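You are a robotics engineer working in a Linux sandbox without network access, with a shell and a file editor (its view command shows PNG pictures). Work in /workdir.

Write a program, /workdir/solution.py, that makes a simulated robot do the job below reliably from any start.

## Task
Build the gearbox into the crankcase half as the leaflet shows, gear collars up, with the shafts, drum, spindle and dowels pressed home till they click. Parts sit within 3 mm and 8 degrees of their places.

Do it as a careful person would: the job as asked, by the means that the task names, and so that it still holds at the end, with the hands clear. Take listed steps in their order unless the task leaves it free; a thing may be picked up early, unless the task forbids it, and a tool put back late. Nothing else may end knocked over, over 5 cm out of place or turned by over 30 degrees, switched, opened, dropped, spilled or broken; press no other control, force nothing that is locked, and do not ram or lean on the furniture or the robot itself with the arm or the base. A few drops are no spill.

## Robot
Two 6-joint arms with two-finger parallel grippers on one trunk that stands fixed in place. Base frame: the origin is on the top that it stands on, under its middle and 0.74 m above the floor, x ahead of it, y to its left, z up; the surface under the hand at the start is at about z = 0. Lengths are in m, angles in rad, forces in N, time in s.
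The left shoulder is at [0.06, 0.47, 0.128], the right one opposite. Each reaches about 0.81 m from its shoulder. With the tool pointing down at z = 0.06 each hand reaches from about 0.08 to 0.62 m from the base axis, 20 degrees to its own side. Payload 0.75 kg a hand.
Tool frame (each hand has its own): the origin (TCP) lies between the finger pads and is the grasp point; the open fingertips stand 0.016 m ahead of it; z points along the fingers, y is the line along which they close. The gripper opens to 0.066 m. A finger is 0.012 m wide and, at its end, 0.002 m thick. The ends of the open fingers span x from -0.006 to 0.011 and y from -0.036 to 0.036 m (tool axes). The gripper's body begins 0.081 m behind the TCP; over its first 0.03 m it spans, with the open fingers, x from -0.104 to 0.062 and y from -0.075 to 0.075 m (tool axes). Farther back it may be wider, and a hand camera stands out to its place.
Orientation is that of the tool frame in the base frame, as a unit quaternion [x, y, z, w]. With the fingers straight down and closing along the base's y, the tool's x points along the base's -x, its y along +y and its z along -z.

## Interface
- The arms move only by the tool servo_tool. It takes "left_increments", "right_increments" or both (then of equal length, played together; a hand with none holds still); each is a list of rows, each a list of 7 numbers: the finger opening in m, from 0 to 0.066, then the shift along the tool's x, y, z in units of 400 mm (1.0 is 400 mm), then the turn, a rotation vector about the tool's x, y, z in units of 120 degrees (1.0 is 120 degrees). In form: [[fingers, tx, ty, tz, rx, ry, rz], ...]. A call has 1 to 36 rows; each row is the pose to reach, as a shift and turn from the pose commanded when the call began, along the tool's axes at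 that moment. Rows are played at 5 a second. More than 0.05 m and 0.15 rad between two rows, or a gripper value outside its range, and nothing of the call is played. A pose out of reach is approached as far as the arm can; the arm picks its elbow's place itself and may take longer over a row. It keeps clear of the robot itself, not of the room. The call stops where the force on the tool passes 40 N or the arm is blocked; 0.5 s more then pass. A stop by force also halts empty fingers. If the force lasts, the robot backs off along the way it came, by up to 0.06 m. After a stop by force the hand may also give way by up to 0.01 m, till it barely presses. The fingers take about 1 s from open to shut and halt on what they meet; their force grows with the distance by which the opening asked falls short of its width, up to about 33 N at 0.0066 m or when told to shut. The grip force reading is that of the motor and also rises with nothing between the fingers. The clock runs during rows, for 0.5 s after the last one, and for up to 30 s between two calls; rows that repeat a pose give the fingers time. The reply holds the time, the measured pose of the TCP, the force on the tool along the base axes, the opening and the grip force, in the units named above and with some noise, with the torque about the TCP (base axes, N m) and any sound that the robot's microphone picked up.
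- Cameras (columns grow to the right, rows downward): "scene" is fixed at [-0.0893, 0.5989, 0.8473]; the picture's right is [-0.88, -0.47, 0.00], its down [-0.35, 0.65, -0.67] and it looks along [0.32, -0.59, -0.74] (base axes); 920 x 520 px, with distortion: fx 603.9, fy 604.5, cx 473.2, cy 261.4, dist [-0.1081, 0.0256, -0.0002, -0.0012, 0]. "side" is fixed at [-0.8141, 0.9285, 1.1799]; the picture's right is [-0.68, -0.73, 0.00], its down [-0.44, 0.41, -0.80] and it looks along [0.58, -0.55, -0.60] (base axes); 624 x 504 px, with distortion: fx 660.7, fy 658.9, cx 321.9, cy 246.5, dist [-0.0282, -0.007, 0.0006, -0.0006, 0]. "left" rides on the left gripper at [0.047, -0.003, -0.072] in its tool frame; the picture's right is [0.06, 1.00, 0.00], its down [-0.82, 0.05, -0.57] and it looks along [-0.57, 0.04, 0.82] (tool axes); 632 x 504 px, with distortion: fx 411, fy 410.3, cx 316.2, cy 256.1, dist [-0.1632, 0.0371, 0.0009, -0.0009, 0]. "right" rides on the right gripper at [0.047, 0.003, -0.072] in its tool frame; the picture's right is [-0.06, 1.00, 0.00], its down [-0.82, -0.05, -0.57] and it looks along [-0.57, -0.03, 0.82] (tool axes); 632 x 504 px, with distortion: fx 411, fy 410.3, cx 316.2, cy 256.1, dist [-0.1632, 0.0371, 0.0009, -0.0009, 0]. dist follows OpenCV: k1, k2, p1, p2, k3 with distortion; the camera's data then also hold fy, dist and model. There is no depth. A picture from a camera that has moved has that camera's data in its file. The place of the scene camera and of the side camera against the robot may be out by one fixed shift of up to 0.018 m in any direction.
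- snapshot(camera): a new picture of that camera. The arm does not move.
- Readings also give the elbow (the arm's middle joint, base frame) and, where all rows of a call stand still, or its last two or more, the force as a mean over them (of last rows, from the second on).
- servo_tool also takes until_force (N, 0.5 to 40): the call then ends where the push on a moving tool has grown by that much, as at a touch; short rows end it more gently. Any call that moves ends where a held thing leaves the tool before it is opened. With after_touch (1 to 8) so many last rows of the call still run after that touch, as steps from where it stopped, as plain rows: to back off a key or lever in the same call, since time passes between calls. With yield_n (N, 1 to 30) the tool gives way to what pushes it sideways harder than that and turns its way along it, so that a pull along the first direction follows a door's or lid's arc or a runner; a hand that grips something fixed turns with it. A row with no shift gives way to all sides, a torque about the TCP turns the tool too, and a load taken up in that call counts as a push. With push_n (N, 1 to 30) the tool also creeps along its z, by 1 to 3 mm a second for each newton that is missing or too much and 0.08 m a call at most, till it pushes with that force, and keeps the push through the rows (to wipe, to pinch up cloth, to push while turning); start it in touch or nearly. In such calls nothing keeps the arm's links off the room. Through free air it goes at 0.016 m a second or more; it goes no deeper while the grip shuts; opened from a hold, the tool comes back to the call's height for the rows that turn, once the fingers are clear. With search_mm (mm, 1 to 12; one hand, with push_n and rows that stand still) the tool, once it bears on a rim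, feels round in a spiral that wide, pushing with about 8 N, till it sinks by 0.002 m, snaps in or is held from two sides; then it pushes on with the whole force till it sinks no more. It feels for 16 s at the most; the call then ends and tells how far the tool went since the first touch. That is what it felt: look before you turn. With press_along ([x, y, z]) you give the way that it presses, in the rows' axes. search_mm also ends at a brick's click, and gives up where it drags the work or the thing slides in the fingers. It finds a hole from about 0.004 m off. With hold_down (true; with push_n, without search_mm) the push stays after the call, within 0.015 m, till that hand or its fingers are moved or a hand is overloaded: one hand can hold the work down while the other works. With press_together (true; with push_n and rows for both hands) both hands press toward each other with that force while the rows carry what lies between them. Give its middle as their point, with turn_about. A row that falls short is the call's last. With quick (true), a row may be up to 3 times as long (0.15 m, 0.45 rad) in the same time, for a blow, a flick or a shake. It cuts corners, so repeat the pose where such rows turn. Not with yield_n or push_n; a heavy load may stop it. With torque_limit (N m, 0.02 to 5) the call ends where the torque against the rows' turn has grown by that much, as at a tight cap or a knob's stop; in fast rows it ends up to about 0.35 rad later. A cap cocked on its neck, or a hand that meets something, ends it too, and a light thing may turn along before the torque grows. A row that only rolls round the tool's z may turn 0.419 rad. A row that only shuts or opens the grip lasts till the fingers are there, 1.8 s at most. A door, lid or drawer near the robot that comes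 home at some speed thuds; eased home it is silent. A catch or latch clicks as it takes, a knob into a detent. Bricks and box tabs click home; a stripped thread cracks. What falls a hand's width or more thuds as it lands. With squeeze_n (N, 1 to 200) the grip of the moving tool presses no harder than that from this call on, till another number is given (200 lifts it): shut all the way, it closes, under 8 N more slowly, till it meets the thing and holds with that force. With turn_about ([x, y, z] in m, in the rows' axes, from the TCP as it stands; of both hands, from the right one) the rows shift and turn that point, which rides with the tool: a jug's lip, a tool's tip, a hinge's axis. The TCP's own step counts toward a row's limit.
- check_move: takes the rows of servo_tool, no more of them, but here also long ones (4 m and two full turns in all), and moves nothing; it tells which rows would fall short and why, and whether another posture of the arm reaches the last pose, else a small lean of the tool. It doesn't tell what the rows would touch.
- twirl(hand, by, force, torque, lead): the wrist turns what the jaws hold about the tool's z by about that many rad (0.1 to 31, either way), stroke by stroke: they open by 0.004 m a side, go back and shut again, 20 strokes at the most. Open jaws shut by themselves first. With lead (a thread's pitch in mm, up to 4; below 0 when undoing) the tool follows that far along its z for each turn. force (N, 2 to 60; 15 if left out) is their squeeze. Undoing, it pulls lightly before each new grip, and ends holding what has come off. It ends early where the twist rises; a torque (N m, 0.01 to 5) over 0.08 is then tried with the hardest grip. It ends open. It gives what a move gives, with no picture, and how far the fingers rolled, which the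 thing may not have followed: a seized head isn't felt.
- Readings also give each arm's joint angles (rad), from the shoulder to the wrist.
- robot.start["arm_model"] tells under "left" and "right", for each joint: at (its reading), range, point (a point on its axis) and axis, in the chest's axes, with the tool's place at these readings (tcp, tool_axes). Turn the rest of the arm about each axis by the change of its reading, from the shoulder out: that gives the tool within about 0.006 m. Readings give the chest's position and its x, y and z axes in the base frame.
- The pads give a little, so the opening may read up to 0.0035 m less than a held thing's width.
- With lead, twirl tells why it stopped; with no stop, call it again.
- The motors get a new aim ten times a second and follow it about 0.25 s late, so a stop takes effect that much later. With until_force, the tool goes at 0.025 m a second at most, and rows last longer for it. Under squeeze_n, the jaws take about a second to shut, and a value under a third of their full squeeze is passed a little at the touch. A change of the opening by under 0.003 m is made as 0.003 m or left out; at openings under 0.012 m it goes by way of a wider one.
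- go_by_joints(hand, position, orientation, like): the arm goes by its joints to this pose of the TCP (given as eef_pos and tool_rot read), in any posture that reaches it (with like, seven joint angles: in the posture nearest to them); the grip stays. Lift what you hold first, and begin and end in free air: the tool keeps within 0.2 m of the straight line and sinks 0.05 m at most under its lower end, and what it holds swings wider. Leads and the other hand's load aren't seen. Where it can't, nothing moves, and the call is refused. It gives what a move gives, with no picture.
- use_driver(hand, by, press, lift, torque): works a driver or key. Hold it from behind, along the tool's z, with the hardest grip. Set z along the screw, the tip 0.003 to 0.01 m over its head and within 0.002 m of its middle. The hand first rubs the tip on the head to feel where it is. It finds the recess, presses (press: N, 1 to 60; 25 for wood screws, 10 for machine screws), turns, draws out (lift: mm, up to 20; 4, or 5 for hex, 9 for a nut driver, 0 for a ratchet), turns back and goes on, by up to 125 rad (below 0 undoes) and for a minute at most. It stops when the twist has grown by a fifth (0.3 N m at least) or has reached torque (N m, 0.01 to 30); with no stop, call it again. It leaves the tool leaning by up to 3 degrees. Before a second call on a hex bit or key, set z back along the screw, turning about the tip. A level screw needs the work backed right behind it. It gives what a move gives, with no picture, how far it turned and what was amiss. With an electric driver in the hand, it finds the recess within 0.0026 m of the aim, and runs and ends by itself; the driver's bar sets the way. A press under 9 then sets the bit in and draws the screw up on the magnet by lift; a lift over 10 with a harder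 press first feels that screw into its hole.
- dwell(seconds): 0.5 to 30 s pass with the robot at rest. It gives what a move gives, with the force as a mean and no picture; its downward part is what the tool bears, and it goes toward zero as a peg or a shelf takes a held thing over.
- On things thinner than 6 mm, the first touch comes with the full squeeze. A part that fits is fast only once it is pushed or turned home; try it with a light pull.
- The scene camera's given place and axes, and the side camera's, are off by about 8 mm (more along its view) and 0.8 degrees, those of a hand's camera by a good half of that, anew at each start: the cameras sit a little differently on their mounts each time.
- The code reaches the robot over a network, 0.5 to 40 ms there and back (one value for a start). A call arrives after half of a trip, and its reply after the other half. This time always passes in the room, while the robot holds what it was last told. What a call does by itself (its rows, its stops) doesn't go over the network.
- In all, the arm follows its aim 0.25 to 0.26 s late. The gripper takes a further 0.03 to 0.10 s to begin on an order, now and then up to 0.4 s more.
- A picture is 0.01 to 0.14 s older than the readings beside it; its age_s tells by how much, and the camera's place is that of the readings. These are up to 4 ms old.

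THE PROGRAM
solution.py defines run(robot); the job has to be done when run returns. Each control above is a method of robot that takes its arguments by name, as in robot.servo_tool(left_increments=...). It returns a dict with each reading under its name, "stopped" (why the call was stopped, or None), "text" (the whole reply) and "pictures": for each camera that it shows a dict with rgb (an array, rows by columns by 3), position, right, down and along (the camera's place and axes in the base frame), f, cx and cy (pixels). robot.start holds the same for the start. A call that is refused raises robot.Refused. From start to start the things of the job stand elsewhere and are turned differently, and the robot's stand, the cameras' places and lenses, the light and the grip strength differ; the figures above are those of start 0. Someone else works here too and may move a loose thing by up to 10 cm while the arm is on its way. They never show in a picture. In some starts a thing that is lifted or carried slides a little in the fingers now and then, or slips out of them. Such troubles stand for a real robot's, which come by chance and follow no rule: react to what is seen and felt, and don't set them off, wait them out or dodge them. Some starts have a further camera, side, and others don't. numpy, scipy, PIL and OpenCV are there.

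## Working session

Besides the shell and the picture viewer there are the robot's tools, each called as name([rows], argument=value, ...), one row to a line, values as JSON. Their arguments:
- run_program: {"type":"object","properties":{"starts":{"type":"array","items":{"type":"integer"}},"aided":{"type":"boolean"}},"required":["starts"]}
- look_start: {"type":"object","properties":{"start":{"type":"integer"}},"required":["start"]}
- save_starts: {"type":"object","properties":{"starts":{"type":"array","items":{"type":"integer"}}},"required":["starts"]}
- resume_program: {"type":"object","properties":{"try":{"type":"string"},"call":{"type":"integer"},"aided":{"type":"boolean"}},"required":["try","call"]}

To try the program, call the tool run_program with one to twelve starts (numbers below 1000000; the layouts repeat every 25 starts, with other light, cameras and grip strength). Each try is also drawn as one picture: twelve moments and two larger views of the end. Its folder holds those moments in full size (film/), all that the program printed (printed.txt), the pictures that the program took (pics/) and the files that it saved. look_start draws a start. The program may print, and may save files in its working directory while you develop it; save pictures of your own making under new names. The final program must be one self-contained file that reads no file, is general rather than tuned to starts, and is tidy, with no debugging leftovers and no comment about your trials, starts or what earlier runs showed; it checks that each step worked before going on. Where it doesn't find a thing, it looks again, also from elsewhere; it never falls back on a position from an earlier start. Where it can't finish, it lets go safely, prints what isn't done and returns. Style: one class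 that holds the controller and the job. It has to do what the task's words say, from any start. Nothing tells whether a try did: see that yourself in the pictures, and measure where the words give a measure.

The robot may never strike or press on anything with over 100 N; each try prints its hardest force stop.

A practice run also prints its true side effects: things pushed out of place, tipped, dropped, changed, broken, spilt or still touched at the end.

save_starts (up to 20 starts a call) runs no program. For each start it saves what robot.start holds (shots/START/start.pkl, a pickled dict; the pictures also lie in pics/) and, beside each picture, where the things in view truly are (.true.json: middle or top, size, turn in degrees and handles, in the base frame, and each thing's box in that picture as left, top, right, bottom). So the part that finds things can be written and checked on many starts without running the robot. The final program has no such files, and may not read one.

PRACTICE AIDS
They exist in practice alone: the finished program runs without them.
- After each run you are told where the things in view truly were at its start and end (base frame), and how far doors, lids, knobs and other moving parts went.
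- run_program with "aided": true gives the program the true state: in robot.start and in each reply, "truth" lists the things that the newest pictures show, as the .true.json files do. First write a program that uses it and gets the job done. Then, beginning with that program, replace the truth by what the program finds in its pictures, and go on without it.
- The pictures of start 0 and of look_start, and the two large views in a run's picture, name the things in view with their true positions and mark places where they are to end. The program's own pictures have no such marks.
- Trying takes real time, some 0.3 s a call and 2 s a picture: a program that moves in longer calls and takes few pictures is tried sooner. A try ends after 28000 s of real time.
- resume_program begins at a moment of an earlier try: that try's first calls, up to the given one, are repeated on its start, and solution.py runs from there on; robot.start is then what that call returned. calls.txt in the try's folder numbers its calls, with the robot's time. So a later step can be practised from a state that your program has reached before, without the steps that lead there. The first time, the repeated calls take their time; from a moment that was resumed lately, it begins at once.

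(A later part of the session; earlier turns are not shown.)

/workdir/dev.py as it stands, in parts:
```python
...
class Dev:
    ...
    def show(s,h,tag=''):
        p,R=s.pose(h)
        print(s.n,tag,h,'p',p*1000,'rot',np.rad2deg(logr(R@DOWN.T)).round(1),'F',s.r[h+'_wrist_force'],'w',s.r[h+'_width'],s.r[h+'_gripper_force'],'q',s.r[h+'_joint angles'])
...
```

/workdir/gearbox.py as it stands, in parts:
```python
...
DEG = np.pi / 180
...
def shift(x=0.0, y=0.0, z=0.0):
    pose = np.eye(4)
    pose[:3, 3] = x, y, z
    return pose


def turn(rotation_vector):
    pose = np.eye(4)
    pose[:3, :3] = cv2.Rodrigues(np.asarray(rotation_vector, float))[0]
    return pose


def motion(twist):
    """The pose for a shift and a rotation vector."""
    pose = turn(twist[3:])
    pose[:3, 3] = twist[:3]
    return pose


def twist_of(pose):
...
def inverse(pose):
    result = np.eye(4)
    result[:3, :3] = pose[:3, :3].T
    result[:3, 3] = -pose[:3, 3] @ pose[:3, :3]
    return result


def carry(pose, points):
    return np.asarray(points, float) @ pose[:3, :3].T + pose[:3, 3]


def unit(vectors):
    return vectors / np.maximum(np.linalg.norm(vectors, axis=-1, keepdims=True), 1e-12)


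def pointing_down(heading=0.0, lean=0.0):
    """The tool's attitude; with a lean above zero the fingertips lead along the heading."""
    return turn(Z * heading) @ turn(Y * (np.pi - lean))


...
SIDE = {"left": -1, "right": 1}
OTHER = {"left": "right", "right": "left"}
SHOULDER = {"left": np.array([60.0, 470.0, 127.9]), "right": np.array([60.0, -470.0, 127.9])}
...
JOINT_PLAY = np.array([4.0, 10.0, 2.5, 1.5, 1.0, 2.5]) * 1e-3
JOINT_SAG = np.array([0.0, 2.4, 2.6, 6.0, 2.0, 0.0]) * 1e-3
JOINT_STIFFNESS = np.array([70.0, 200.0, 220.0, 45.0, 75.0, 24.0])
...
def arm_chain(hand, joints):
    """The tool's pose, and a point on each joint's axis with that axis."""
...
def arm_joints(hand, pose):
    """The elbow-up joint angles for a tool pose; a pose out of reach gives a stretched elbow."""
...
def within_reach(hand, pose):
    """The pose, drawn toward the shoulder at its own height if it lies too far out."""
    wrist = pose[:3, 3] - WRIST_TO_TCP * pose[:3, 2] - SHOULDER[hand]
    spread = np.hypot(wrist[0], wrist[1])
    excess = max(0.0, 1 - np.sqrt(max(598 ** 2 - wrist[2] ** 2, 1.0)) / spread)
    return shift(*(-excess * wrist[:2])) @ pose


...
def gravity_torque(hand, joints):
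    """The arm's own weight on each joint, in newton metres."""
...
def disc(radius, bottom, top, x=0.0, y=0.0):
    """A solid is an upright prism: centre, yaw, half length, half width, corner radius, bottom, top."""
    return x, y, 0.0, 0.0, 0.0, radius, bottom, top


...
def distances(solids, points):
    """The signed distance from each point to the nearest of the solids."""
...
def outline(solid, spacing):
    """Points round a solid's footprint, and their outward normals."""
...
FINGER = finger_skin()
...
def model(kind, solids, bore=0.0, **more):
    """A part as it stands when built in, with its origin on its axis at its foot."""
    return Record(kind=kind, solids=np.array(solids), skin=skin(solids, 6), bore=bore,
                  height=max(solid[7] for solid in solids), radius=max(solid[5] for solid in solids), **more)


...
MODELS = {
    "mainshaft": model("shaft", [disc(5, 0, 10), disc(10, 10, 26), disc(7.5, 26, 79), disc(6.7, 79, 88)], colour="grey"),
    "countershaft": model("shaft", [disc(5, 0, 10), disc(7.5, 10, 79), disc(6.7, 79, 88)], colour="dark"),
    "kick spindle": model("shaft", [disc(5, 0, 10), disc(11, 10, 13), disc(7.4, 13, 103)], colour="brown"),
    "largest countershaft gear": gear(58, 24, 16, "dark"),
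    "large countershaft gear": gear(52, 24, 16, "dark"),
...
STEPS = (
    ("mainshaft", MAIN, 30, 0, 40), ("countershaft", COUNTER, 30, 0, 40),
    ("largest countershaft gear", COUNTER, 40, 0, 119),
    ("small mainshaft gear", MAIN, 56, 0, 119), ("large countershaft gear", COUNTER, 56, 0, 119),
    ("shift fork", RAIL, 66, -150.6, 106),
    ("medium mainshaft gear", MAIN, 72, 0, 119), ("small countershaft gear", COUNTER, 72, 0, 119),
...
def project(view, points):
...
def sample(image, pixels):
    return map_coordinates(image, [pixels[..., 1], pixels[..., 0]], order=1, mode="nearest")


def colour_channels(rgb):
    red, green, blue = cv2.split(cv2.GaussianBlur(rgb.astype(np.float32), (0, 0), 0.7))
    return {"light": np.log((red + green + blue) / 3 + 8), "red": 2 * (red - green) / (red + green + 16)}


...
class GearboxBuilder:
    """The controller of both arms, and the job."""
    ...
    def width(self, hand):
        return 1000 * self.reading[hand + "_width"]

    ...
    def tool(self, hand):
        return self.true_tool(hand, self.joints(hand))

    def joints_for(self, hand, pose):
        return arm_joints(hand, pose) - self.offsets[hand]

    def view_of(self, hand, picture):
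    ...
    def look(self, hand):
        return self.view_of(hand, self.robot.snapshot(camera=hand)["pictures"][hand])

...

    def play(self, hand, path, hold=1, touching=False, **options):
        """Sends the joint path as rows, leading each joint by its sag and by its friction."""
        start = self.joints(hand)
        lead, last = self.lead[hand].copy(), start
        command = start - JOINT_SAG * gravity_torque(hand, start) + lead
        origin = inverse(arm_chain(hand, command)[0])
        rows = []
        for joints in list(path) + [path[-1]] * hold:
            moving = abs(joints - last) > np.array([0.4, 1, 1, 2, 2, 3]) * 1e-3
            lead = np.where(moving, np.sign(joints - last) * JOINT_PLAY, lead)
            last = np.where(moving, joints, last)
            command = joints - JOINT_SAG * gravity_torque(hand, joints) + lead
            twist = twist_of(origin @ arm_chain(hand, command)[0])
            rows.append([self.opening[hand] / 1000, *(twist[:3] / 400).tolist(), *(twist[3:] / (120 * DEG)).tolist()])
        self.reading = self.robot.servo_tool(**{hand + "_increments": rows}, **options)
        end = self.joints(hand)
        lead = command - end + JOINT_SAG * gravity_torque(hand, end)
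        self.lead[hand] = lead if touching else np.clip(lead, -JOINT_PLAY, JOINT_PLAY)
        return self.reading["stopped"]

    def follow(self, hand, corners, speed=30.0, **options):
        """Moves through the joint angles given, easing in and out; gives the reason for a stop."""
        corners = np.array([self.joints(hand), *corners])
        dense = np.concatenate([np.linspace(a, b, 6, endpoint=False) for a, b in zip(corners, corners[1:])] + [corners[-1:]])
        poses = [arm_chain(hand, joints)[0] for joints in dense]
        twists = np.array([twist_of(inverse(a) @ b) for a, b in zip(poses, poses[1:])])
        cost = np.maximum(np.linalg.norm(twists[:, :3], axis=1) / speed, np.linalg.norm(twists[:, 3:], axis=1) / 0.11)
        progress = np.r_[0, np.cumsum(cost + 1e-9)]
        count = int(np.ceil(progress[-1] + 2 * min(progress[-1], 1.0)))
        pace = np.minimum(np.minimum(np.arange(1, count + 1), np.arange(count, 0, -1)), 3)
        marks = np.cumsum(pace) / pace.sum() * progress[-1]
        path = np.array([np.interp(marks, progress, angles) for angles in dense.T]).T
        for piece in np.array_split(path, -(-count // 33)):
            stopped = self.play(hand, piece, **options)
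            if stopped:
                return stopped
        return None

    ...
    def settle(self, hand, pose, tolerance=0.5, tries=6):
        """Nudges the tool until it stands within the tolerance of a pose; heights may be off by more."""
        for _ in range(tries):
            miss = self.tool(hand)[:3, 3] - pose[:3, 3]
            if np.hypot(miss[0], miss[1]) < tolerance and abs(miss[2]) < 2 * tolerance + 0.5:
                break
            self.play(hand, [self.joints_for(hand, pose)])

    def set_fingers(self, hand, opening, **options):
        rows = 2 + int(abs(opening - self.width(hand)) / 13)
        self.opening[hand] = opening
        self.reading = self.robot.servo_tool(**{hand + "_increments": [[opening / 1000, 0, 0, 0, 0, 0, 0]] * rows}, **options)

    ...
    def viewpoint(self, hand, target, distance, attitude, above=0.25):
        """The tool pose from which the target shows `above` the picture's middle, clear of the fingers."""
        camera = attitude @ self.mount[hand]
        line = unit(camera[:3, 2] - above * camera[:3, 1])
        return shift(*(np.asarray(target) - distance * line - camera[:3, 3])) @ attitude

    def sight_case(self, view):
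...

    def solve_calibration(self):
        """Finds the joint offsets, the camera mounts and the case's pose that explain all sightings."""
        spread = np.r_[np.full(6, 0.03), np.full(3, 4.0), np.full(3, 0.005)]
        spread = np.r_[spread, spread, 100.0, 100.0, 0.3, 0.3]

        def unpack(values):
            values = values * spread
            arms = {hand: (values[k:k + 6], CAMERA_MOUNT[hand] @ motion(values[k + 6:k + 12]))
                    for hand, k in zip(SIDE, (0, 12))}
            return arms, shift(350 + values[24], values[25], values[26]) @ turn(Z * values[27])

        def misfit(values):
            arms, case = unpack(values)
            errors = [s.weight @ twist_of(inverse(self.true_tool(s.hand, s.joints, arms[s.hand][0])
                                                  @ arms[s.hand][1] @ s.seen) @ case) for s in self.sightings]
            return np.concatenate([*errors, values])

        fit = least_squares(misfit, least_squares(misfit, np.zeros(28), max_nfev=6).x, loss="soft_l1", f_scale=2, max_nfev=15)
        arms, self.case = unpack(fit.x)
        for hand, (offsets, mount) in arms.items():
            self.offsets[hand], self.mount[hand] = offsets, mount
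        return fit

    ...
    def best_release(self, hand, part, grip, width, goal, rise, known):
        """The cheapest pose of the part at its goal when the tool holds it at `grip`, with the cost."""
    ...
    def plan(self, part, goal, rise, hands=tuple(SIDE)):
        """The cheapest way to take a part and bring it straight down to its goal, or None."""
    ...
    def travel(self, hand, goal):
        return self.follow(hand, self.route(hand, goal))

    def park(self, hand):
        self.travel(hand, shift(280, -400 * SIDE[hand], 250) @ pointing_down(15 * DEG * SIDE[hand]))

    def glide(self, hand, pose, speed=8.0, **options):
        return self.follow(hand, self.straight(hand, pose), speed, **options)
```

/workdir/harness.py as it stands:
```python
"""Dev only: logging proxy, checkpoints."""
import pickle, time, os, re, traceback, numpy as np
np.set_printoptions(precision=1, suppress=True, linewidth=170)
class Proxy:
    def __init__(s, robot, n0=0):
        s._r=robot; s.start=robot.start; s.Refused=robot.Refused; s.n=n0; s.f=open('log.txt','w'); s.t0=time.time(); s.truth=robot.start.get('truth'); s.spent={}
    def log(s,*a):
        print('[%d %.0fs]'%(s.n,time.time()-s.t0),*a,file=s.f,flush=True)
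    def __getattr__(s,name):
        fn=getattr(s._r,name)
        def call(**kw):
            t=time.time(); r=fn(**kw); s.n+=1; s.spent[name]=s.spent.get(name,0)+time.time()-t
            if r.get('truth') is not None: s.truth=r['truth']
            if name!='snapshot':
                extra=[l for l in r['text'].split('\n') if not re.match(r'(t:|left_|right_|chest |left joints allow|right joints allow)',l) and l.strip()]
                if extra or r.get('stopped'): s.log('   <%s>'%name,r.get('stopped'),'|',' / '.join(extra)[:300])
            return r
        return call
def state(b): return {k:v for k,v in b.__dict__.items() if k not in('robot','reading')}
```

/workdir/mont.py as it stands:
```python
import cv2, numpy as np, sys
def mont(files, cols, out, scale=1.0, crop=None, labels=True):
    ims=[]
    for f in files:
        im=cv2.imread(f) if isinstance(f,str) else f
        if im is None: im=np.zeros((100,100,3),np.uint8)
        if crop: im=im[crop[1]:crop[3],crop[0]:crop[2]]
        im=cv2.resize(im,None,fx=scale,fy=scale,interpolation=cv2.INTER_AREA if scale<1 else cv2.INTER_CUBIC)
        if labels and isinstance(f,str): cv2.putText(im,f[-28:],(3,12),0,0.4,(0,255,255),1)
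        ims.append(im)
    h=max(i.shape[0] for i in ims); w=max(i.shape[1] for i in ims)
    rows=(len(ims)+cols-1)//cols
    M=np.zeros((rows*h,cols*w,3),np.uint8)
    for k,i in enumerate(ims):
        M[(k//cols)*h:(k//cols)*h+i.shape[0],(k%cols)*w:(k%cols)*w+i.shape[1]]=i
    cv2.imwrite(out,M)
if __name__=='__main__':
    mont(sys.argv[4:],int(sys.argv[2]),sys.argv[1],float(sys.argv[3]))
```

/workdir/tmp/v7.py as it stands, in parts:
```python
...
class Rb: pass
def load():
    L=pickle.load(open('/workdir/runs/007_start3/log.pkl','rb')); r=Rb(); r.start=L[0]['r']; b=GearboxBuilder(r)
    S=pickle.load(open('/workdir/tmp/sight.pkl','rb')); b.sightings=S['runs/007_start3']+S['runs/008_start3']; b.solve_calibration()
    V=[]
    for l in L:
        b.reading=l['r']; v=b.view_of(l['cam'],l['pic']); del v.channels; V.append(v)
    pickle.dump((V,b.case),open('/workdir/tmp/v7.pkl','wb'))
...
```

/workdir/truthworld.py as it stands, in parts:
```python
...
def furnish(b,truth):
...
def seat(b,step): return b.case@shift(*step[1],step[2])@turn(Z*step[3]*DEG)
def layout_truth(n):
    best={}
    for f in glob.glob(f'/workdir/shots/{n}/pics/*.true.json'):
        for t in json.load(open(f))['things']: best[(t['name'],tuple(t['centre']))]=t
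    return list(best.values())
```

```bash
cd /workdir; python - <<'E'
s=open('gearbox.py').read()
old=s[s.index("    def play(self"):s.index("    def follow(self")]
new='''    def play(self, hand, path, hold=1, touching=False, push=None, **options):
        """Sends a joint path as rows, leading each joint by its sag, its friction and the push asked for."""
        start = self.joints(hand)
        origin = inverse(arm_chain(hand, start - JOINT_SAG * gravity_torque(hand, start) + self.lead[hand])[0])
        lead, last, rows = np.clip(self.lead[hand], -JOINT_PLAY, JOINT_PLAY), start, []
        for index, joints in enumerate(list(path) + [path[-1]] * hold):
            aim = joints if push is None else joints + push[min(index, len(path) - 1)]
            moving = abs(aim - last) > np.array([0.4, 1, 1, 2, 2, 3]) * 1e-3
            lead = np.where(moving, np.sign(aim - last) * JOINT_PLAY, lead)
            last = np.where(moving, aim, last)
            command = aim - JOINT_SAG * gravity_torque(hand, joints) + lead
            twist = twist_of(origin @ arm_chain(hand, command)[0])
            rows.append([self.opening[hand] / 1000, *(twist[:3] / 400).tolist(), *(twist[3:] / (120 * DEG)).tolist()])
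        self.reading = self.robot.servo_tool(**{hand + "_increments": rows}, **options)
        end = self.joints(hand)
        lead = command - end + JOINT_SAG * gravity_torque(hand, end)
        self.lead[hand] = lead if touching else np.clip(lead, -JOINT_PLAY, JOINT_PLAY)
        return self.reading["stopped"]

    def strain(self, hand, point, force):
        """How far the motors must lead for the arm to exert a force at a point."""
        _, points, axes = arm_chain(hand, self.joints(hand) + self.offsets[hand])
        return np.cross(axes, point - points) @ force / 1000 / JOINT_STIFFNESS

'''
s=s.replace(old,new)
s=s.replace('''    def solve_calibration(self):''','''    def calibrate(self):
        """Looks at the case from several sides with each hand, then solves for the arms' errors."""
        target = np.array([350.0, -55.0, 40.0])
        for hand in ("right", "left"):
            self.park(OTHER[hand])
            for roll, lean, distance in ((0, 15, 270), (-50, 15, 230), (-100, 25, 220), (0, 35, 250),
                                         (50, 15, 230), (100, 25, 220), (170, 25, 230), (0, 5, 200)):
                bearing = np.arctan2(*(target - SHOULDER[hand])[1::-1])
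                attitude = turn(Z * bearing) @ turn(-Y * lean * DEG) @ pointing_down(roll * DEG)
                pose = within_reach(hand, self.viewpoint(hand, target, distance, attitude))
                self.follow(hand, [self.joints_for(hand, pose)])
                view = self.look(hand)
                if self.sight_case(view) and len(self.sightings) == 1:
                    target = carry(view.camera @ self.sightings[0].seen, [10, -10, 40])
        return self.solve_calibration()

    def solve_calibration(self):''')
open('gearbox.py','w').write(s)
E
cat > exp.py <<'E'
from gearbox import *
from harness import *
from truthworld import *
def hl(T):
    h=np.arctan2(-T[0,1],T[1,1]); return round(h/DEG),round(np.arctan2(T[0,2]*np.cos(h)+T[1,2]*np.sin(h),-T[2,2])/DEG)
class Exp(GearboxBuilder):
    views=None
    def log(s,*a): s.robot.log(*a)
    def snap(s,h,tag,part=None):
        v=s.look(h); del v.channels; v.tag=tag; v.n=s.robot.n; v.truth=s.robot.truth
        if part is not None:
            v.name=part.name; v.expect=s.tool(h)@inverse(part.grip) if s.held is part else part.pose
            c=carry(v.expect,[19.5*(part.name=='shift fork'),0,part.model.height/2])
            ts=[t for t in s.robot.truth if t['name']==part.name]
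            if ts:
                t=min(ts,key=lambda t:np.linalg.norm(1000*np.array(t['centre'])-c)); s.log('  ',tag,'truth-expect',1000*np.array(t['centre'])-c,'tilt',t['tilt'],'yaw',t['yaw'],'z',t['foot_top_z'])
        os.makedirs('v',exist_ok=True); pickle.dump(v,open('v/%03d.pkl'%v.n,'wb')); return v
    def err(s,h,T,tag):
        s.log('  ',tag,'miss',s.tool(h)[:3,3]-T[:3,3],'rot',twist_of(inverse(T)@s.tool(h))[3:]/DEG,'w %.1f'%s.width(h),'F',s.reading.get(h+'_mean force',s.reading[h+'_wrist_force']))
    def pick(s,p,pl):
        h=pl.hand; T=p.pose@pl.grip
        if s.tool(OTHER[h])[1,3]*-SIDE[OTHER[h]]<380 or s.tool(OTHER[h])[2,3]<230: s.park(OTHER[h])
        s.opening[h]=pl.opening
        s.travel(h,shift(z=35)@T); s.snap(h,'before',p); s.glide(h,shift(z=12)@T); s.settle(h,shift(z=12)@T); s.err(h,shift(z=12)@T,'above')
        s.glide(h,shift(z=1.5)@T,4); s.err(h,T,'down'); s.settle(h,T); s.err(h,T,'settled')
        s.set_fingers(h,0); s.err(h,T,'shut'); p.grip=inverse(p.pose)@s.tool(h); p.hand=h; s.held=p
        s.glide(h,shift(z=35)@T); s.err(h,shift(z=35)@T,'lifted'); s.snap(h,'held',p)
    def place(s,p,pl,goal,entry,press):
        h=pl.hand; c,g=s.best_release(h,p,pl.grip,pl.width,goal,max(entry+8,112)-goal[2,3],{})
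        p.grip=pl.grip if p.model.kind in('drum','dowel') else p.grip
        T=g@p.grip; H=shift(z=entry+5-g[2,3])@T
        s.travel(h,shift(z=10)@H); s.glide(h,H,4); s.settle(h,H); s.err(h,H,'hover'); s.snap(h,'hover',p)
        s.glide(h,shift(z=-11)@H,3,touching=True); s.err(h,shift(z=-11)@H,'enter')
        s.glide(h,T,6,touching=True); s.err(h,T,'seat'); s.snap(h,'seat',p)
        for f in press:
            q=s.joints(h); d=s.strain(h,g[:3,3],-Z*f)
            s.play(h,[q]*3,push=[d*.7,d*.9,d],hold=2,touching=True); s.err(h,T,'press %d'%f)
        s.play(h,[s.joints(h)],touching=True); s.err(h,T,'eased')
        s.set_fingers(h,min(66,pl.width+7)); s.held=None; p.pose=goal; p.seated=True; s.err(h,T,'open')
        s.glide(h,within_reach(h,shift(z=max(140-T[2,3],40))@T)); s.snap(h,'after',p)
def checkpoint(b,k): pickle.dump((k,b.robot.n,state(b)),open('ck%02d.pkl'%k,'wb')); b.log('== checkpoint',k)
def boot(robot,cls,ck=None):
    if ck:
        k,n,st=pickle.load(open('/workdir/runs/'+ck,'rb')); b=cls(Proxy(robot,n)); b.__dict__.update(st); return b,k
    return cls(Proxy(robot)),None
E
cat > solution.py <<'E'
import sys; sys.path.insert(0,'/workdir')
from exp import *
def run(robot):
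    b,k=boot(robot,Exp)
    if k is None:
        b.calibrate(); b.log(b.case[:3,3]); k=0
        furnish(b,layout_truth(3)+[dict(name='case dowel',centre=[.514,.045,.005],yaw=90,tilt=90),dict(name='case dowel',centre=[.62,-.36,.005],yaw=80,tilt=90)])
    for k in range(k,6):
        checkpoint(b,k); st=STEPS[k]; p=next(p for p in b.parts if p.name==st[0] and not p.seated); goal=seat(b,st)
        pl=b.plan(p,goal,max(st[4]+8,112)-st[2]); b.log(st[0],pl.hand,hl(p.pose@pl.grip))
        b.pick(p,pl); b.place(p,pl,goal,st[4],(5,10,15,20,25,30) if p.model.kind=='shaft' else (3,))
    checkpoint(b,k+1)
E
```

```text
(no output)
```

run_program(starts=[3], aided=true)

```text
start 3: the program crashed; ended at 174 s after 105 calls; force stops 0; side effects: gear countershaft is still touched; gear mainshaft is still touched; picture: runs/012_start3/film.png
truly, at the start (base frame, m): largest countershaft gear middle [0.168, -0.218, 0.008], turned 89.0 degrees; large countershaft gear middle [0.612, -0.259, 0.008], turned -4.0 degrees; small countershaft gear middle [0.199, -0.353, 0.008], turned 31.0 degrees; smallest countershaft gear middle [0.359, -0.424, 0.007], turned 67.0 degrees; small mainshaft gear middle [0.602, 0.341, 0.008], turned -12.0 degrees; medium mainshaft gear middle [0.251, 0.0, 0.008], turned 156.0 degrees; large mainshaft gear middle [0.145, 0.223, 0.007], turned -76.0 degrees; kick pinion middle [0.514, 0.103, 0.005], turned 34.0 degrees; shift fork middle [0.234, 0.3, 0.008], turned -140.0 degrees; shift fork middle [0.137, 0.023, 0.008], turned 93.0 degrees; thrust washer middle [0.423, -0.24, 0.025], turned -101.0 degrees; thrust washer middle [0.413, -0.295, 0.025], turned -101.0 degrees; oil strainer middle [0.366, -0.294, 0.033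], turned -101.0 degrees; mainshaft middle [0.497, 0.346, 0.051], turned -91.0 degrees; countershaft middle [0.497, 0.296, 0.051], turned -91.0 degrees; shift drum middle [0.377, 0.238, 0.015], turned -48.0 degrees
truly, at the end (base frame, m): largest countershaft gear middle [0.168, -0.218, 0.008], turned 89.0 degrees; large countershaft gear middle [0.612, -0.259, 0.008], turned -4.0 degrees; small countershaft gear middle [0.199, -0.353, 0.008], turned 31.0 degrees; smallest countershaft gear middle [0.359, -0.424, 0.007], turned 67.0 degrees; small mainshaft gear middle [0.602, 0.341, 0.008], turned -12.0 degrees; medium mainshaft gear middle [0.251, 0.0, 0.008], turned 156.0 degrees; large mainshaft gear middle [0.145, 0.223, 0.007], turned -76.0 degrees; kick pinion middle [0.514, 0.103, 0.005], turned 34.0 degrees; shift fork middle [0.234, 0.3, 0.008], turned -140.0 degrees; shift fork middle [0.137, 0.023, 0.008], turned 93.0 degrees; thrust washer middle [0.423, -0.24, 0.025], turned -101.0 degrees; thrust washer middle [0.413, -0.295, 0.025], turned -101.0 degrees; oil strainer middle [0.366, -0.294, 0.033], turned -101.0 degrees; mainshaft middle [0.375, 0.0, 0.073], turned -37.0 degrees; countershaft middle [0.376, -0.042, 0.084], turned -80.0 degrees; shift drum middle [0.377, 0.238, 0.015], turned -48.0 degrees
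Traceback (most recent call last):
  File "solution.py", line 11, in run
    b.pick(p,pl); b.place(p,pl,goal,st[4],(5,10,15,20,25,30) if p.model.kind=='shaft' else (3,))
                  ~~~~~~~^^^^^^^^^^^^^^^^^^^^^^^^^^^^^^^^^^^^^^^^^^^^^^^^^^^^^^^^^^^^^^^^^^^^^^^
  File "/workdir/exp.py", line 38, in place
    s.play(h,[s.joints(h)],touching=True); s.err(h,T,'eased')
    ~~~~~~^^^^^^^^^^^^^^^^^^^^^^^^^^^^^^^
  File "/workdir/gearbox.py", line 466, in play
    self.reading = self.robot.servo_tool(**{hand + "_increments": rows}, **options)
                   ~~~~~~~~~~~~~~~~~~~~~^^^^^^^^^^^^^^^^^^^^^^^^^^^^^^^^^^^^^^^^^^^
  File "/workdir/harness.py", line 12, in call
    t=time.time(); r=fn(**kw); s.n+=1; s.spent[name]=s.spent.get(name,0)+time.time()-t
                     ~~^^^^^^
Refused: row 1 steps farther than a row can; nothing moved
```

```bash
cd /workdir; cut -c1-200 $(ls -d runs/* | tail -1)/log.txt
```

```text
[34 31s] [373.7  -1.2  -0. ]
[34 31s] == checkpoint 0
[34 32s] mainshaft left (90, -10)
[36 35s]    before truth-expect [0.  0.  0.5] tilt 0 yaw -91.0 z [0.006, 0.095]
[43 38s]    above miss [ 0.3 -0.5  0.2] rot [ 0.   0.2 -0.3] w 29.0 F [-0.8, 0.3, 2.0]
[44 39s]    down miss [ 2.3 -0.6  1.9] rot [ 0.1  0.1 -0.1] w 29.0 F [0.5, -0.8, 2.7]
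[48 40s]    settled miss [-0.3 -0.4  1. ] rot [0.2 0.  0.2] w 29.0 F [3.7, 0.0, -2.9]
[49 41s]    shut miss [0.4 0.  1.8] rot [0.4 0.  0.2] w 13.9 F [6.66, -0.53, -0.65]
[50 42s]    lifted miss [-1.  -0.5 -3. ] rot [-0.5 -0.   0.1] w 13.9 F [0.7, -0.4, -5.1]
[51 43s]    held truth-expect [1.9 0.5 0.3] tilt 1 yaw -91.0 z [0.036, 0.125]
[59 53s]    hover miss [-0.4 -0.3 -0.8] rot [-0.1 -0.1  0. ] w 13.9 F [5.4, -10.5, -0.2]
[60 54s]    hover truth-expect [2.7 0.5 1.8] tilt 0 yaw -31.0 z [0.045, 0.135]
[61 55s]    enter miss [-0.6  1.  -0.7] rot [ 0.  -0.2  0.2] w 13.9 F [7.9, -12.9, -0.2]
[62 56s]    seat miss [-0.4  0.9 -0. ] rot [-0.  -0.1  0.1] w 13.9 F [2.0, -1.6, 1.2]
[63 56s]    seat truth-expect [1.8 0.3 1.1] tilt 0 yaw -31.0 z [0.031, 0.12]
[64 57s]    press 5 miss [-0.8  1.3 -1.7] rot [ 0.  -0.3  0.1] w 13.9 F [-1.59, 3.06, 4.66]
[65 58s]    press 10 miss [-0.9  1.4 -1.9] rot [ 0.  -0.4  0.1] w 13.9 F [0.59, -0.03, 13.35]
[66 59s]    press 15 miss [-1.   1.2 -2. ] rot [ 0.  -0.3  0.1] w 13.9 F [2.64, -3.84, 21.01]
[67 60s]    press 20 miss [-2.5  1.9 -5.4] rot [ 0.1 -1.1  0.1] w 13.9 F [-1.17, 1.98, 22.22]
[68 61s]    press 25 miss [ -4.6   2.8 -16.1] rot [ 0.4 -2.4  0.1] w 13.9 F [3.75, -5.3, 23.83]
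[69 61s]    <servo_tool> None | heard: snap
[69 61s]    press 30 miss [ -7.2   4.2 -35.6] rot [ 0.8 -4.2  0.2] w 14.2 F [6.45, -10.36, 24.03]
[70 62s]    eased miss [ -7.3   4.  -35.5] rot [ 0.8 -4.2  0.2] w 13.9 F [-0.6, 3.5, -1.3]
[71 62s]    open miss [ -7.8   5.2 -35.7] rot [ 1.  -4.5  0.2] w 22.0 F [0.95, -0.38, 0.75]
[73 64s]    after truth-expect [ 1.3  1.2 -1. ] tilt 0 yaw -37.0 z [0.028, 0.117]
[73 64s] == checkpoint 1
[73 65s] countershaft left (-80, 20)
[75 67s]    before truth-expect [-1.   0.   0.5] tilt 0 yaw -91.0 z [0.006, 0.095]
[82 70s]    above miss [ 0.4 -1.1  0.9] rot [ 0.  -0.4 -0. ] w 29.0 F [-0.8, -0.7, -3.5]
[83 70s]    down miss [2.  0.2 5. ] rot [-0.6 -0.1  0.2] w 29.0 F [1.3, -0.2, 3.0]
[86 71s]    settled miss [ 0.5 -0.2 -1.4] rot [0.1 0.  0.1] w 29.0 F [4.5, -0.8, -2.4]
[87 72s]    shut miss [ 0.3 -0.3 -1.3] rot [0.1 0.1 0.2] w 13.9 F [5.04, -1.02, -0.5]
[88 73s]    lifted miss [-0.8  1.8 -5.7] rot [ 0.7  0.6 -0.2] w 13.9 F [1.4, -0.1, -6.0]
[89 73s]    held truth-expect [ 1.5  0.8 -0. ] tilt 2 yaw -91.0 z [0.036, 0.126]
[94 78s]    hover miss [-0.1  0.1 -1.4] rot [0.1 0.3 0.1] w 13.9 F [-8.0, 11.4, -2.7]
[95 79s]    hover truth-expect [ 1.4 -0.1  1.4] tilt 1 yaw -81.0 z [0.044, 0.134]
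[96 79s]    enter miss [ 1.4 -2.5  4.9] rot [-0.1 -0.6 -0.5] w 13.9 F [2.8, -4.3, 6.1]
[97 80s]    seat miss [ 1.5 -3.8  8.7] rot [-0.3 -1.6 -0.5] w 13.9 F [3.8, -7.7, 8.3]
[98 81s]    seat truth-expect [1.3 0.8 2.4] tilt 1 yaw -80.0 z [0.04, 0.129]
[99 81s]    press 5 miss [ 2.  -4.6  8.8] rot [-0.3 -2.  -0.4] w 13.9 F [-0.34, 1.97, 7.69]
[100 82s]    press 10 miss [ 2.4 -5.2  8.9] rot [-0.4 -2.1 -0.4] w 13.9 F [-2.61, 5.94, 12.52]
[101 82s]    press 15 miss [ 2.7 -6.7  8.5] rot [-0.4 -2.5 -0.4] w 13.9 F [0.11, 0.78, 19.51]
[102 83s]    press 20 miss [ 3.1 -7.4  8.4] rot [-0.4 -2.7 -0.4] w 13.9 F [-3.04, 5.53, 22.82]
[103 84s]    press 25 miss [ 2.5 -6.5 -2.4] rot [-0.2 -1.5 -0.5] w 14.5 F [-2.19, 4.84, 25.13]
[104 85s]    press 30 miss [  2.2  -2.5 -22.3] rot [-0.1  0.8 -0.6] w 13.9 F [3.48, -4.36, 30.06]
```

```bash
cd /workdir; cat > tmp/a.py <<'E'
from v7 import *
from scipy.spatial.transform import Rotation as R
np.set_printoptions(precision=2,suppress=True,linewidth=170)
L=pickle.load(open('runs/008_start5/log.pkl','rb')); r=Rb(); r.start=L[0]['r']; b=GearboxBuilder(r)
A=[];B=[];C=[];P=[];Q=[]
for l in L:
    b.reading=l['r']; h=l['cam']; v=b.view_of(h,l['pic']); T=np.eye(4); T[:3,:3]=R.from_quat(l['r'][h+'_tool_rot']).as_matrix(); T[:3,3]=1000*np.array(l['r'][h+'_eef_pos'])
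    A.append(np.delete(l['r'][h+'_joint angles'],2)-v.joints); B.append(arm_joints(h,T)-v.joints); C.append(b.joints(h)-v.joints); P.append(twist_of(inverse(v.tool)@T)); Q.append(twist_of(inverse(v.tool)@arm_chain(h,np.delete(l['r'][h+'_joint angles'],2))[0]))
for n,a in (('raw',A),('ik',B),('mine',C)): print(n,np.mean(a,0)*1e3,np.std(a,0)*1e3)
for a in (P,Q): print(np.mean(a,0)*[1,1,1,1e3,1e3,1e3],np.std(a,0)*[1,1,1,1e3,1e3,1e3])
print(l['r'][h+'_eef_pos'],l['r'][h+'_tool_rot'],l['r'][h+'_joint angles'],l['pic']['position'],l['pic']['along'],l['pic'].keys())
E
python tmp/a.py
```

```text
raw [ 0.36 -0.98  1.83  0.27 -0.13 -0.46] [1.07 2.26 4.58 1.13 2.39 1.69]
ik [ 0.36 -1.36  2.27  0.08 -0.87  0.35] [0.93 3.93 7.9  1.23 4.27 1.66]
mine [ 0.3  -1.01  1.61  0.25 -0.35 -0.46] [0.99 2.27 4.54 1.08 2.39 1.69]
[-0.06 -0.19 -0.1   0.66  0.22 -0.97] [0.34 0.41 0.21 0.82 0.84 0.75]
[ 0.04 -0.2  -0.01  0.67  0.94 -1.08] [0.42 0.49 0.41 0.97 0.79 1.13]
[0.3528, -0.0027, 0.139] [0.049, 0.999, -0.003, -0.005] [1.012, 0.829, 0.0, 0.569, 0.012, 1.749, 0.916] [ 0.31 -0.    0.21] [ 0.57 -0.02 -0.82] dict_keys(['position', 'right', 'down', 'along', 'f', 'cx', 'cy', 'fy', 'dist', 'model', 'age_s', 'rgb'])
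```

```bash
cd /workdir; cat > show.py <<'E'
"""Dev: montage of saved views. usage: show.py run n n n..."""
import sys,glob,pickle
from gearbox import *
from mont import mont
def load(run,n): return pickle.load(open(glob.glob(f'/workdir/runs/{run}*/v/{int(n):03d}.pkl')[0],'rb'))
def bright(v): return (255*(v.rgb[...,::-1]/255.)**.75).astype(np.uint8).copy()
if __name__=='__main__':
    ims=[]
    for n in sys.argv[2:]:
        v=load(sys.argv[1],n); im=bright(v); cv2.putText(im,f'{n} {v.tag}',(3,14),0,.5,(0,255,255),1); ims.append(im)
    mont(ims,3,'/workdir/tmp/m.png')
E
python show.py 012 51 60 73 89 95 98
```

```text
(no output)
```

View /workdir/tmp/m.png

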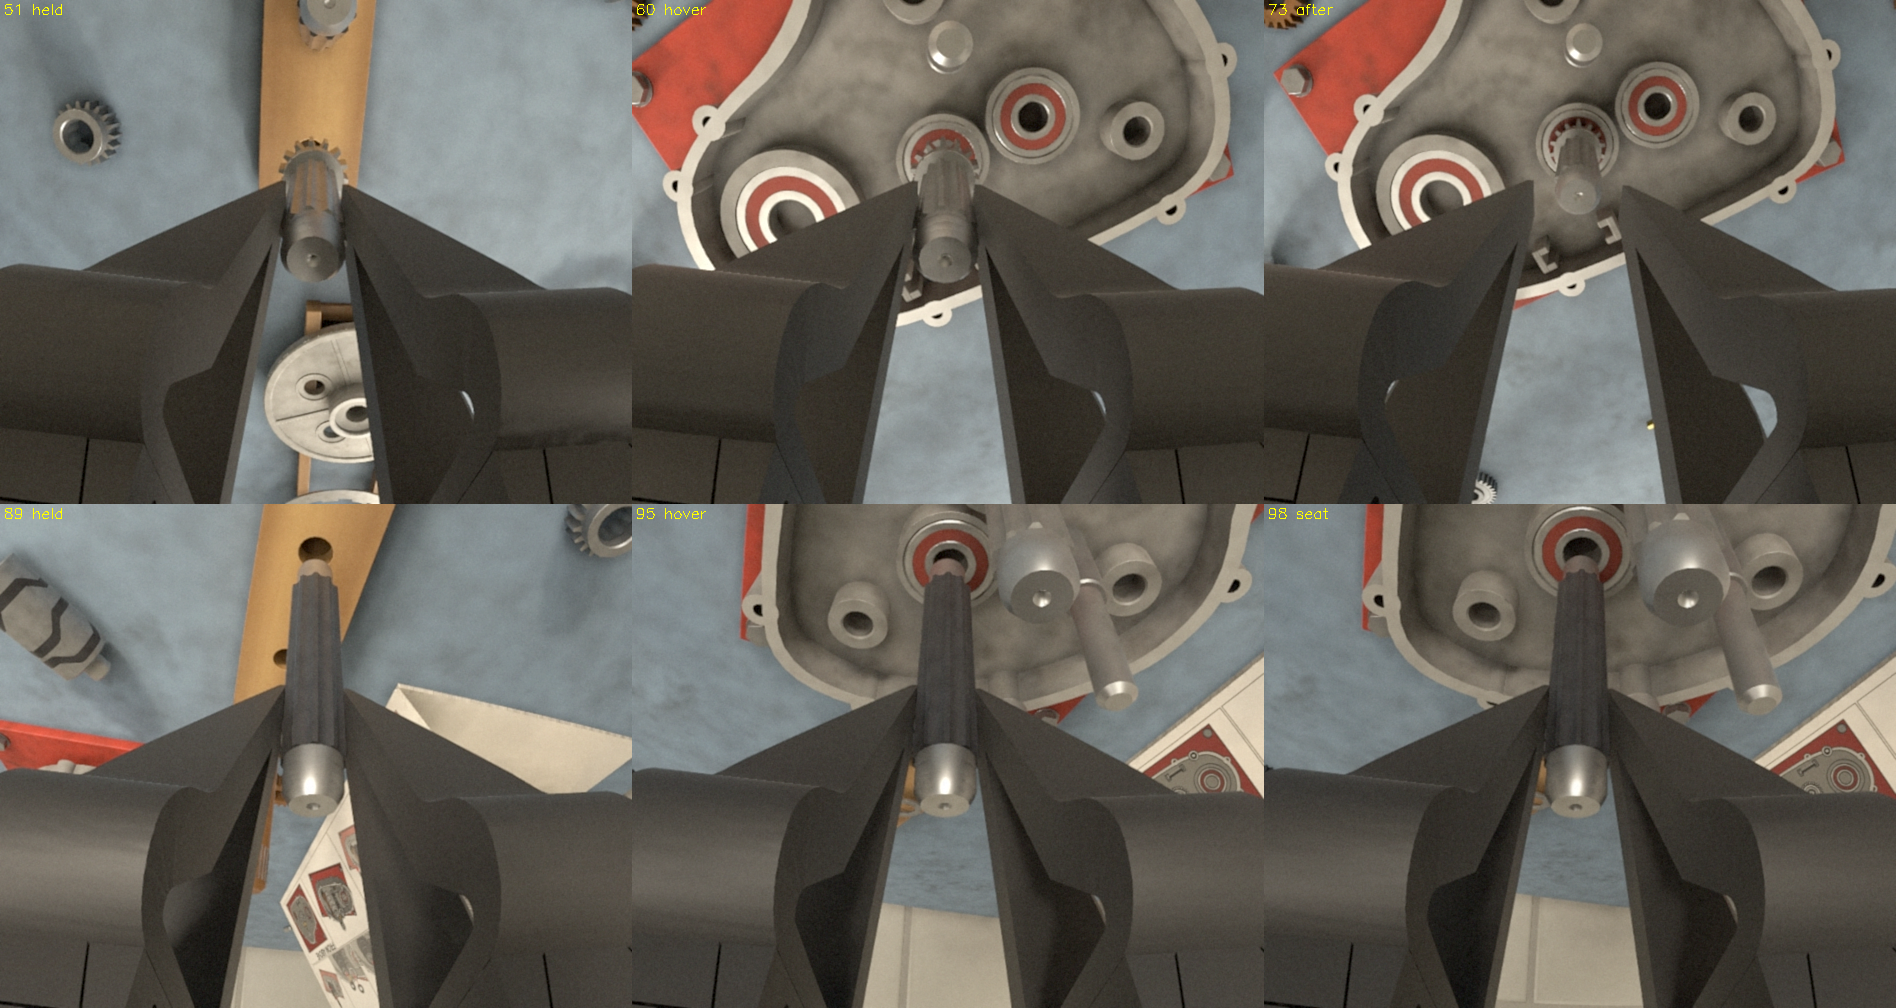

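```bash
cd /workdir; python - <<'E'
s=open('gearbox.py').read()
s=s.replace('''    return {"light": np.log((red + green + blue) / 3 + 8), "red": 2 * (red - green) / (red + green + 16)}
''','''    return {"light": np.log((red + green + blue) / 3 + 8), "red": 2 * (red - green) / (red + green + 16),
            "blue": 2 * (blue - red) / (blue + red + 16)}


def finger_mask(view):
    mask = np.zeros(view.rgb.shape[:2], np.uint8)
    camera = Record(**{**vars(view), "camera": inverse(view.tool) @ view.camera})
    for side in (1, -1):
        finger = (FINGER[FINGER[:, 2] > -58] + Y * (view.width / 2 - 0.3)) * [1, side, 1]
        cv2.fillConvexPoly(mask, cv2.convexHull(project(camera, finger).astype(np.int32)), 1)
    return cv2.dilate(mask, np.ones((5, 5), np.uint8)) > 0


def edge_field(view):
    """Edge strength and direction at each pixel, as a complex number of twice the normal's angle."""
    if not hasattr(view, "edges"):
        field = 0
        for name, gain in (("light", 1.0), ("red", 1.3), ("blue", 1.6)):
            smooth = cv2.GaussianBlur(view.channels[name], (0, 0), 0.5 if name == "light" else 0.9)
            field = field + (gain / 8 * (cv2.Sobel(smooth, -1, 1, 0) + 1j * cv2.Sobel(smooth, -1, 0, 1))) ** 2
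        view.hidden = finger_mask(view)
        view.edges = np.where(view.hidden, 0, field).astype(np.complex64)
    return view.edges


def visible_edges(view, shape, pose, spacing):
    """Points on the part's edges that the camera can see, in the part's frame, with their picture normals."""
    eye, points, tangents = carry(inverse(pose), view.camera[:3, 3]), [], []
    for index, solid in enumerate(shape.solids):
        rim, normals = outline(solid, spacing)
        x, y, _, _, _, radius, bottom, top = solid
        groups = [(rim + Z * height, np.cross(Z, normals)) for height in (bottom, top)]
        span = np.hypot(eye[0] - x, eye[1] - y)
        if radius and span > radius:
            angles = np.arctan2(eye[1] - y, eye[0] - x) + np.array([-1, 1]) * np.arccos(radius / span)
            posts = np.c_[x + radius * np.cos(angles), y + radius * np.sin(angles), [0, 0]]
        else:
            posts = rim[(normals != np.roll(normals, 1, 0)).any(1)] if top - bottom > 10 and not radius else []
        heights = np.arange(bottom + spacing, top - spacing / 2, spacing)[:, None]
        groups += [(post + heights * Z, np.tile(Z, (len(heights), 1))) for post in posts]
        own, directions = (np.concatenate(column) for column in zip(*groups))
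        if len(shape.solids) > 1:
            free = distances(np.delete(shape.solids, index, 0), own) > 0.3
            own, directions = own[free], directions[free]
        points.append(own)
        tangents.append(directions)
    for height in (0, shape.height) if shape.bore else ():
        rim, normals = outline(disc(shape.bore, 0, 0), spacing / 2)
        points.append(rim + Z * height)
        tangents.append(np.cross(Z, normals))
    points, tangents = np.concatenate(points), np.concatenate(tangents)
    rays = points[:, None] + unit(eye - points)[:, None] * np.geomspace(1.2, 90, 16)[:, None]
    clear = (distances(shape.solids, rays) > -0.12).all(1)
    points, tangents = points[clear], tangents[clear]
    pixels = project(view, carry(pose, points))
    along = unit(project(view, carry(pose, points + 0.1 * tangents)) - pixels)
    edge_field(view)
    shown = (pixels > 4).all(1) & (pixels < np.array(view.rgb.shape[1::-1]) - 5).all(1)
    shown[shown] = ~view.hidden[tuple(pixels[shown].round().astype(int).T[::-1])]
    return points[shown], np.c_[along[:, 1], -along[:, 0]][shown]


def edge_match(view, pixels, normals):
    """How well the picture has an edge with these normals at these pixels, from -1 to 1, and its strength."""
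    field = sample(edge_field(view), pixels)
    strength = (field * (normals[..., 0] - 1j * normals[..., 1]) ** 2).real
    return strength / (abs(field) + 0.025 ** 2), np.sqrt(np.maximum(strength, 0))


def fit_part(views, shape, pose, freedom):
    """Fits a part's edges to pictures, from a pose that may be off by a few of `freedom`'s twists.

    The twists are in the part's frame. Gives the pose and the share of its edges that were found.
    """
    spacing = max(0.7, min(np.linalg.norm(view.camera[:3, 3] - pose[:3, 3]) for view in views) / 130)

    def linearised(weights):
        moved = pose @ motion(weights @ freedom)
        for view in views:
            points, normals = visible_edges(view, shape, moved, spacing)
            pixels = project(view, carry(moved, points))
            slopes = np.stack([project(view, carry(pose @ motion(weights @ freedom + 0.05 * twist), points)) - pixels
                               for twist in freedom], -1) / 0.05
            yield view, pixels, normals, slopes

    def refine(weights, reaches):
        for reach in reaches:
            rows, misses, trust = [], [], []
            for view, pixels, normals, slopes in linearised(weights):
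                steps = np.arange(-reach - 0.5, reach + 0.6, 0.5)
                match, strength = edge_match(view, pixels[:, None] + steps[:, None] * normals[:, None], normals[:, None])
                middle = strength[:, 1:-1]
                peaks = (middle >= strength[:, :-2]) & (middle > strength[:, 2:]) & (match[:, 1:-1] > 0.3)
                merit = peaks * np.sqrt(middle) * match[:, 1:-1] / (1 + (steps[1:-1] / reach) ** 2)
                best, each = merit.argmax(1) + 1, np.arange(len(pixels))
                before, peak, after = (strength[each, best + k] for k in (-1, 0, 1))
                misses.append(steps[best] + 0.25 * (before - after) / np.minimum(before - 2 * peak + after, -1e-9))
                trust.append(np.where(merit.max(1) > 0, match[each, best], 0))
                rows.append(np.einsum("nak,na->nk", slopes, normals))
            rows, misses, trust = map(np.concatenate, (rows, misses, trust))
            misses, step = np.where(trust > 0, misses, 0), np.zeros(len(freedom))
            for _ in range(4):
                weight = 0.3 * trust / (1 + ((misses - rows @ step) / (0.4 + reach / 5)) ** 2)
                step = np.linalg.solve(rows.T * weight @ rows + np.eye(len(freedom)), rows.T * weight @ misses - weights)
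            weights = weights + step
        found = (trust * np.exp(-(misses - rows @ step) ** 2 / 2)).sum() / max(len(trust), 40)
        return found - 0.002 * weights @ weights, weights, found

    trials = np.random.default_rng(0).normal(size=(2500, len(freedom)))
    scores = -0.004 * (trials ** 2).sum(1)
    for view, pixels, normals, slopes in linearised(np.zeros(len(freedom))):
        some = slice(None, None, len(pixels) // 120 + 1)
        field = edge_field(view) / (abs(edge_field(view)) + 0.025 ** 2)
        field = cv2.GaussianBlur(field.real, (0, 0), 1.5) + 1j * cv2.GaussianBlur(field.imag, (0, 0), 1.5)
        spots = (pixels[some] + np.einsum("nak,tk->tna", slopes[some], trials)).round().astype(int)
        values = field[spots[..., 1].clip(0, field.shape[0] - 1), spots[..., 0].clip(0, field.shape[1] - 1)]
        scores += (values @ (normals[some, 0] - 1j * normals[some, 1]) ** 2).real / max(values.shape[1], 30) / len(views)
    starts = [np.zeros(len(freedom)), *trials[np.argsort(-scores)[:3]]]
    _, weights, _ = max((refine(start, (4, 3, 2)) for start in starts), key=lambda result: result[0])
    _, weights, found = refine(weights, (2, 2))
    return pose @ motion(weights @ freedom), found


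def freedoms(pose, frame, shifts, turns):
    """Twists of a part at `pose`, along and about the axes of another frame, of the sizes given."""
    local = inverse(pose) @ frame
    axes, origin = local[:3, :3].T, local[:3, 3]
    twists = [np.r_[axis * size, 0, 0, 0] for axis, size in zip(axes, shifts)]
    twists += [np.r_[np.cross(origin, axis), axis] * size * DEG for axis, size in zip(axes, turns)]
    return np.array([twist for twist in twists if twist.any()])
''')
s=s.replace('disc(7.5, 26, 79), disc(6.7, 79, 88)]','disc(7.4, 26, 79), disc(6.7, 79, 85), disc(5, 85, 89)]').replace('disc(7.5, 10, 79), disc(6.7, 79, 88)]','disc(7.4, 10, 79), disc(6.7, 79, 85), disc(5, 85, 89)]')
open('gearbox.py','w').write(s)
E
cat >> show.py <<'E'
def overlay(v,shape,poses,size=320,scale=1.5,text=''):
    pts=[project(v,carry(T,visible_edges(v,shape,T,1.)[0])) for T in poses]
    allp=np.concatenate(pts); c=(allp.min(0)+allp.max(0))/2 if len(allp) else np.array([316,200.])
    if len(allp): scale=min(4,size/(np.ptp(allp,axis=0).max()+30))
    M=np.array([[scale,0,size/2-c[0]*scale],[0,scale,size/2-c[1]*scale]]); im=cv2.warpAffine(bright(v),M,(size,size),flags=cv2.INTER_CUBIC)
    for p,col in zip(pts[::-1],((0,255,0),(0,0,255),(255,0,0))):
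        for q in p*scale+M[:,2]: cv2.circle(im,tuple((q*16).round().astype(int)),8,col,-1,cv2.LINE_AA,4)
    cv2.putText(im,text,(3,14),0,.45,(0,255,255),1); return im
def prep(v): v.channels=colour_channels(v.rgb); return v
E
python - <<'E'
s=open('/workdir/show.py').read(); i=s.index("if __name__"); j=s.index("def overlay"); open('/workdir/show.py','w').write(s[:i]+s[j:]+s[i:j])
E
cat > tmp/a.py <<'E'
import sys; sys.path.insert(0,'/workdir')
from show import *
import time
np.set_printoptions(precision=1,suppress=True,linewidth=170)
ims=[]
for n in (36,51,60,63,73,75,89,95,98):
    v=prep(load('012',n)); m=MODELS[v.name]; t=time.time()
    if v.tag in('before','after'): F=freedoms(v.expect,v.expect,(3,3,1),(1,1,0))
    else: F=freedoms(v.expect,v.tool@shift(2.5,0,8),(1.5,.5,2),(1,2.5,0))
    T,f=fit_part([v],m,v.expect,F); print(n,v.tag,'%.2f'%f,'foot',T[:3,3]-v.expect[:3,3],'top',carry(T,Z*89)-carry(v.expect,Z*89),'abs',T[:3,3],'%.2fs'%(time.time()-t))
    ims.append(overlay(v,m,[T],380,text=f'{n} {f:.2f}'))
mont(ims,5,'tmp/m.png')
E
python tmp/a.py
```

```text
36 before 0.57 foot [-1.  -1.7  0.5] top [-1.3 -1.3  0.5] abs [496.  344.3   7. ] 0.08s
51 held 0.52 foot [ 0.2 -1.3 -0. ] top [ 0.6 -1.1 -0. ] abs [494.5 344.2  36.6] 0.06s
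60 hover 0.46 foot [ 1.4 -0.9  1.3] top [ 0.6 -0.5  1.3] abs [374.6  -2.4  45.5] 0.06s
63 seat 0.51 foot [ 1.  -0.6  1.4] top [ 1.1 -0.7  1.4] abs [374.1  -0.8  31.3] 0.06s
73 after 0.54 foot [ 0.4 -0.5  0.1] top [ 0.1 -0.6  0.1] abs [374.1  -1.7  30.1] 0.06s
75 before 0.72 foot [-2.  -3.3  0.3] top [-2.  -2.7  0.3] abs [495.  292.7   6.8] 0.06s
89 held 0.60 foot [ 0.  -3.8  1.7] top [ 0.6 -0.8  1.6] abs [494.9 294.7  38.7] 0.06s
95 hover 0.63 foot [ 0.7 -3.1  1.5] top [ 0.6 -0.4  1.5] abs [374.1 -43.8  45.1] 0.06s
98 seat 0.62 foot [ 0.5 -1.6  2. ] top [ 0.3 -0.6  2. ] abs [376.7 -48.6  40.7] 0.06s
```

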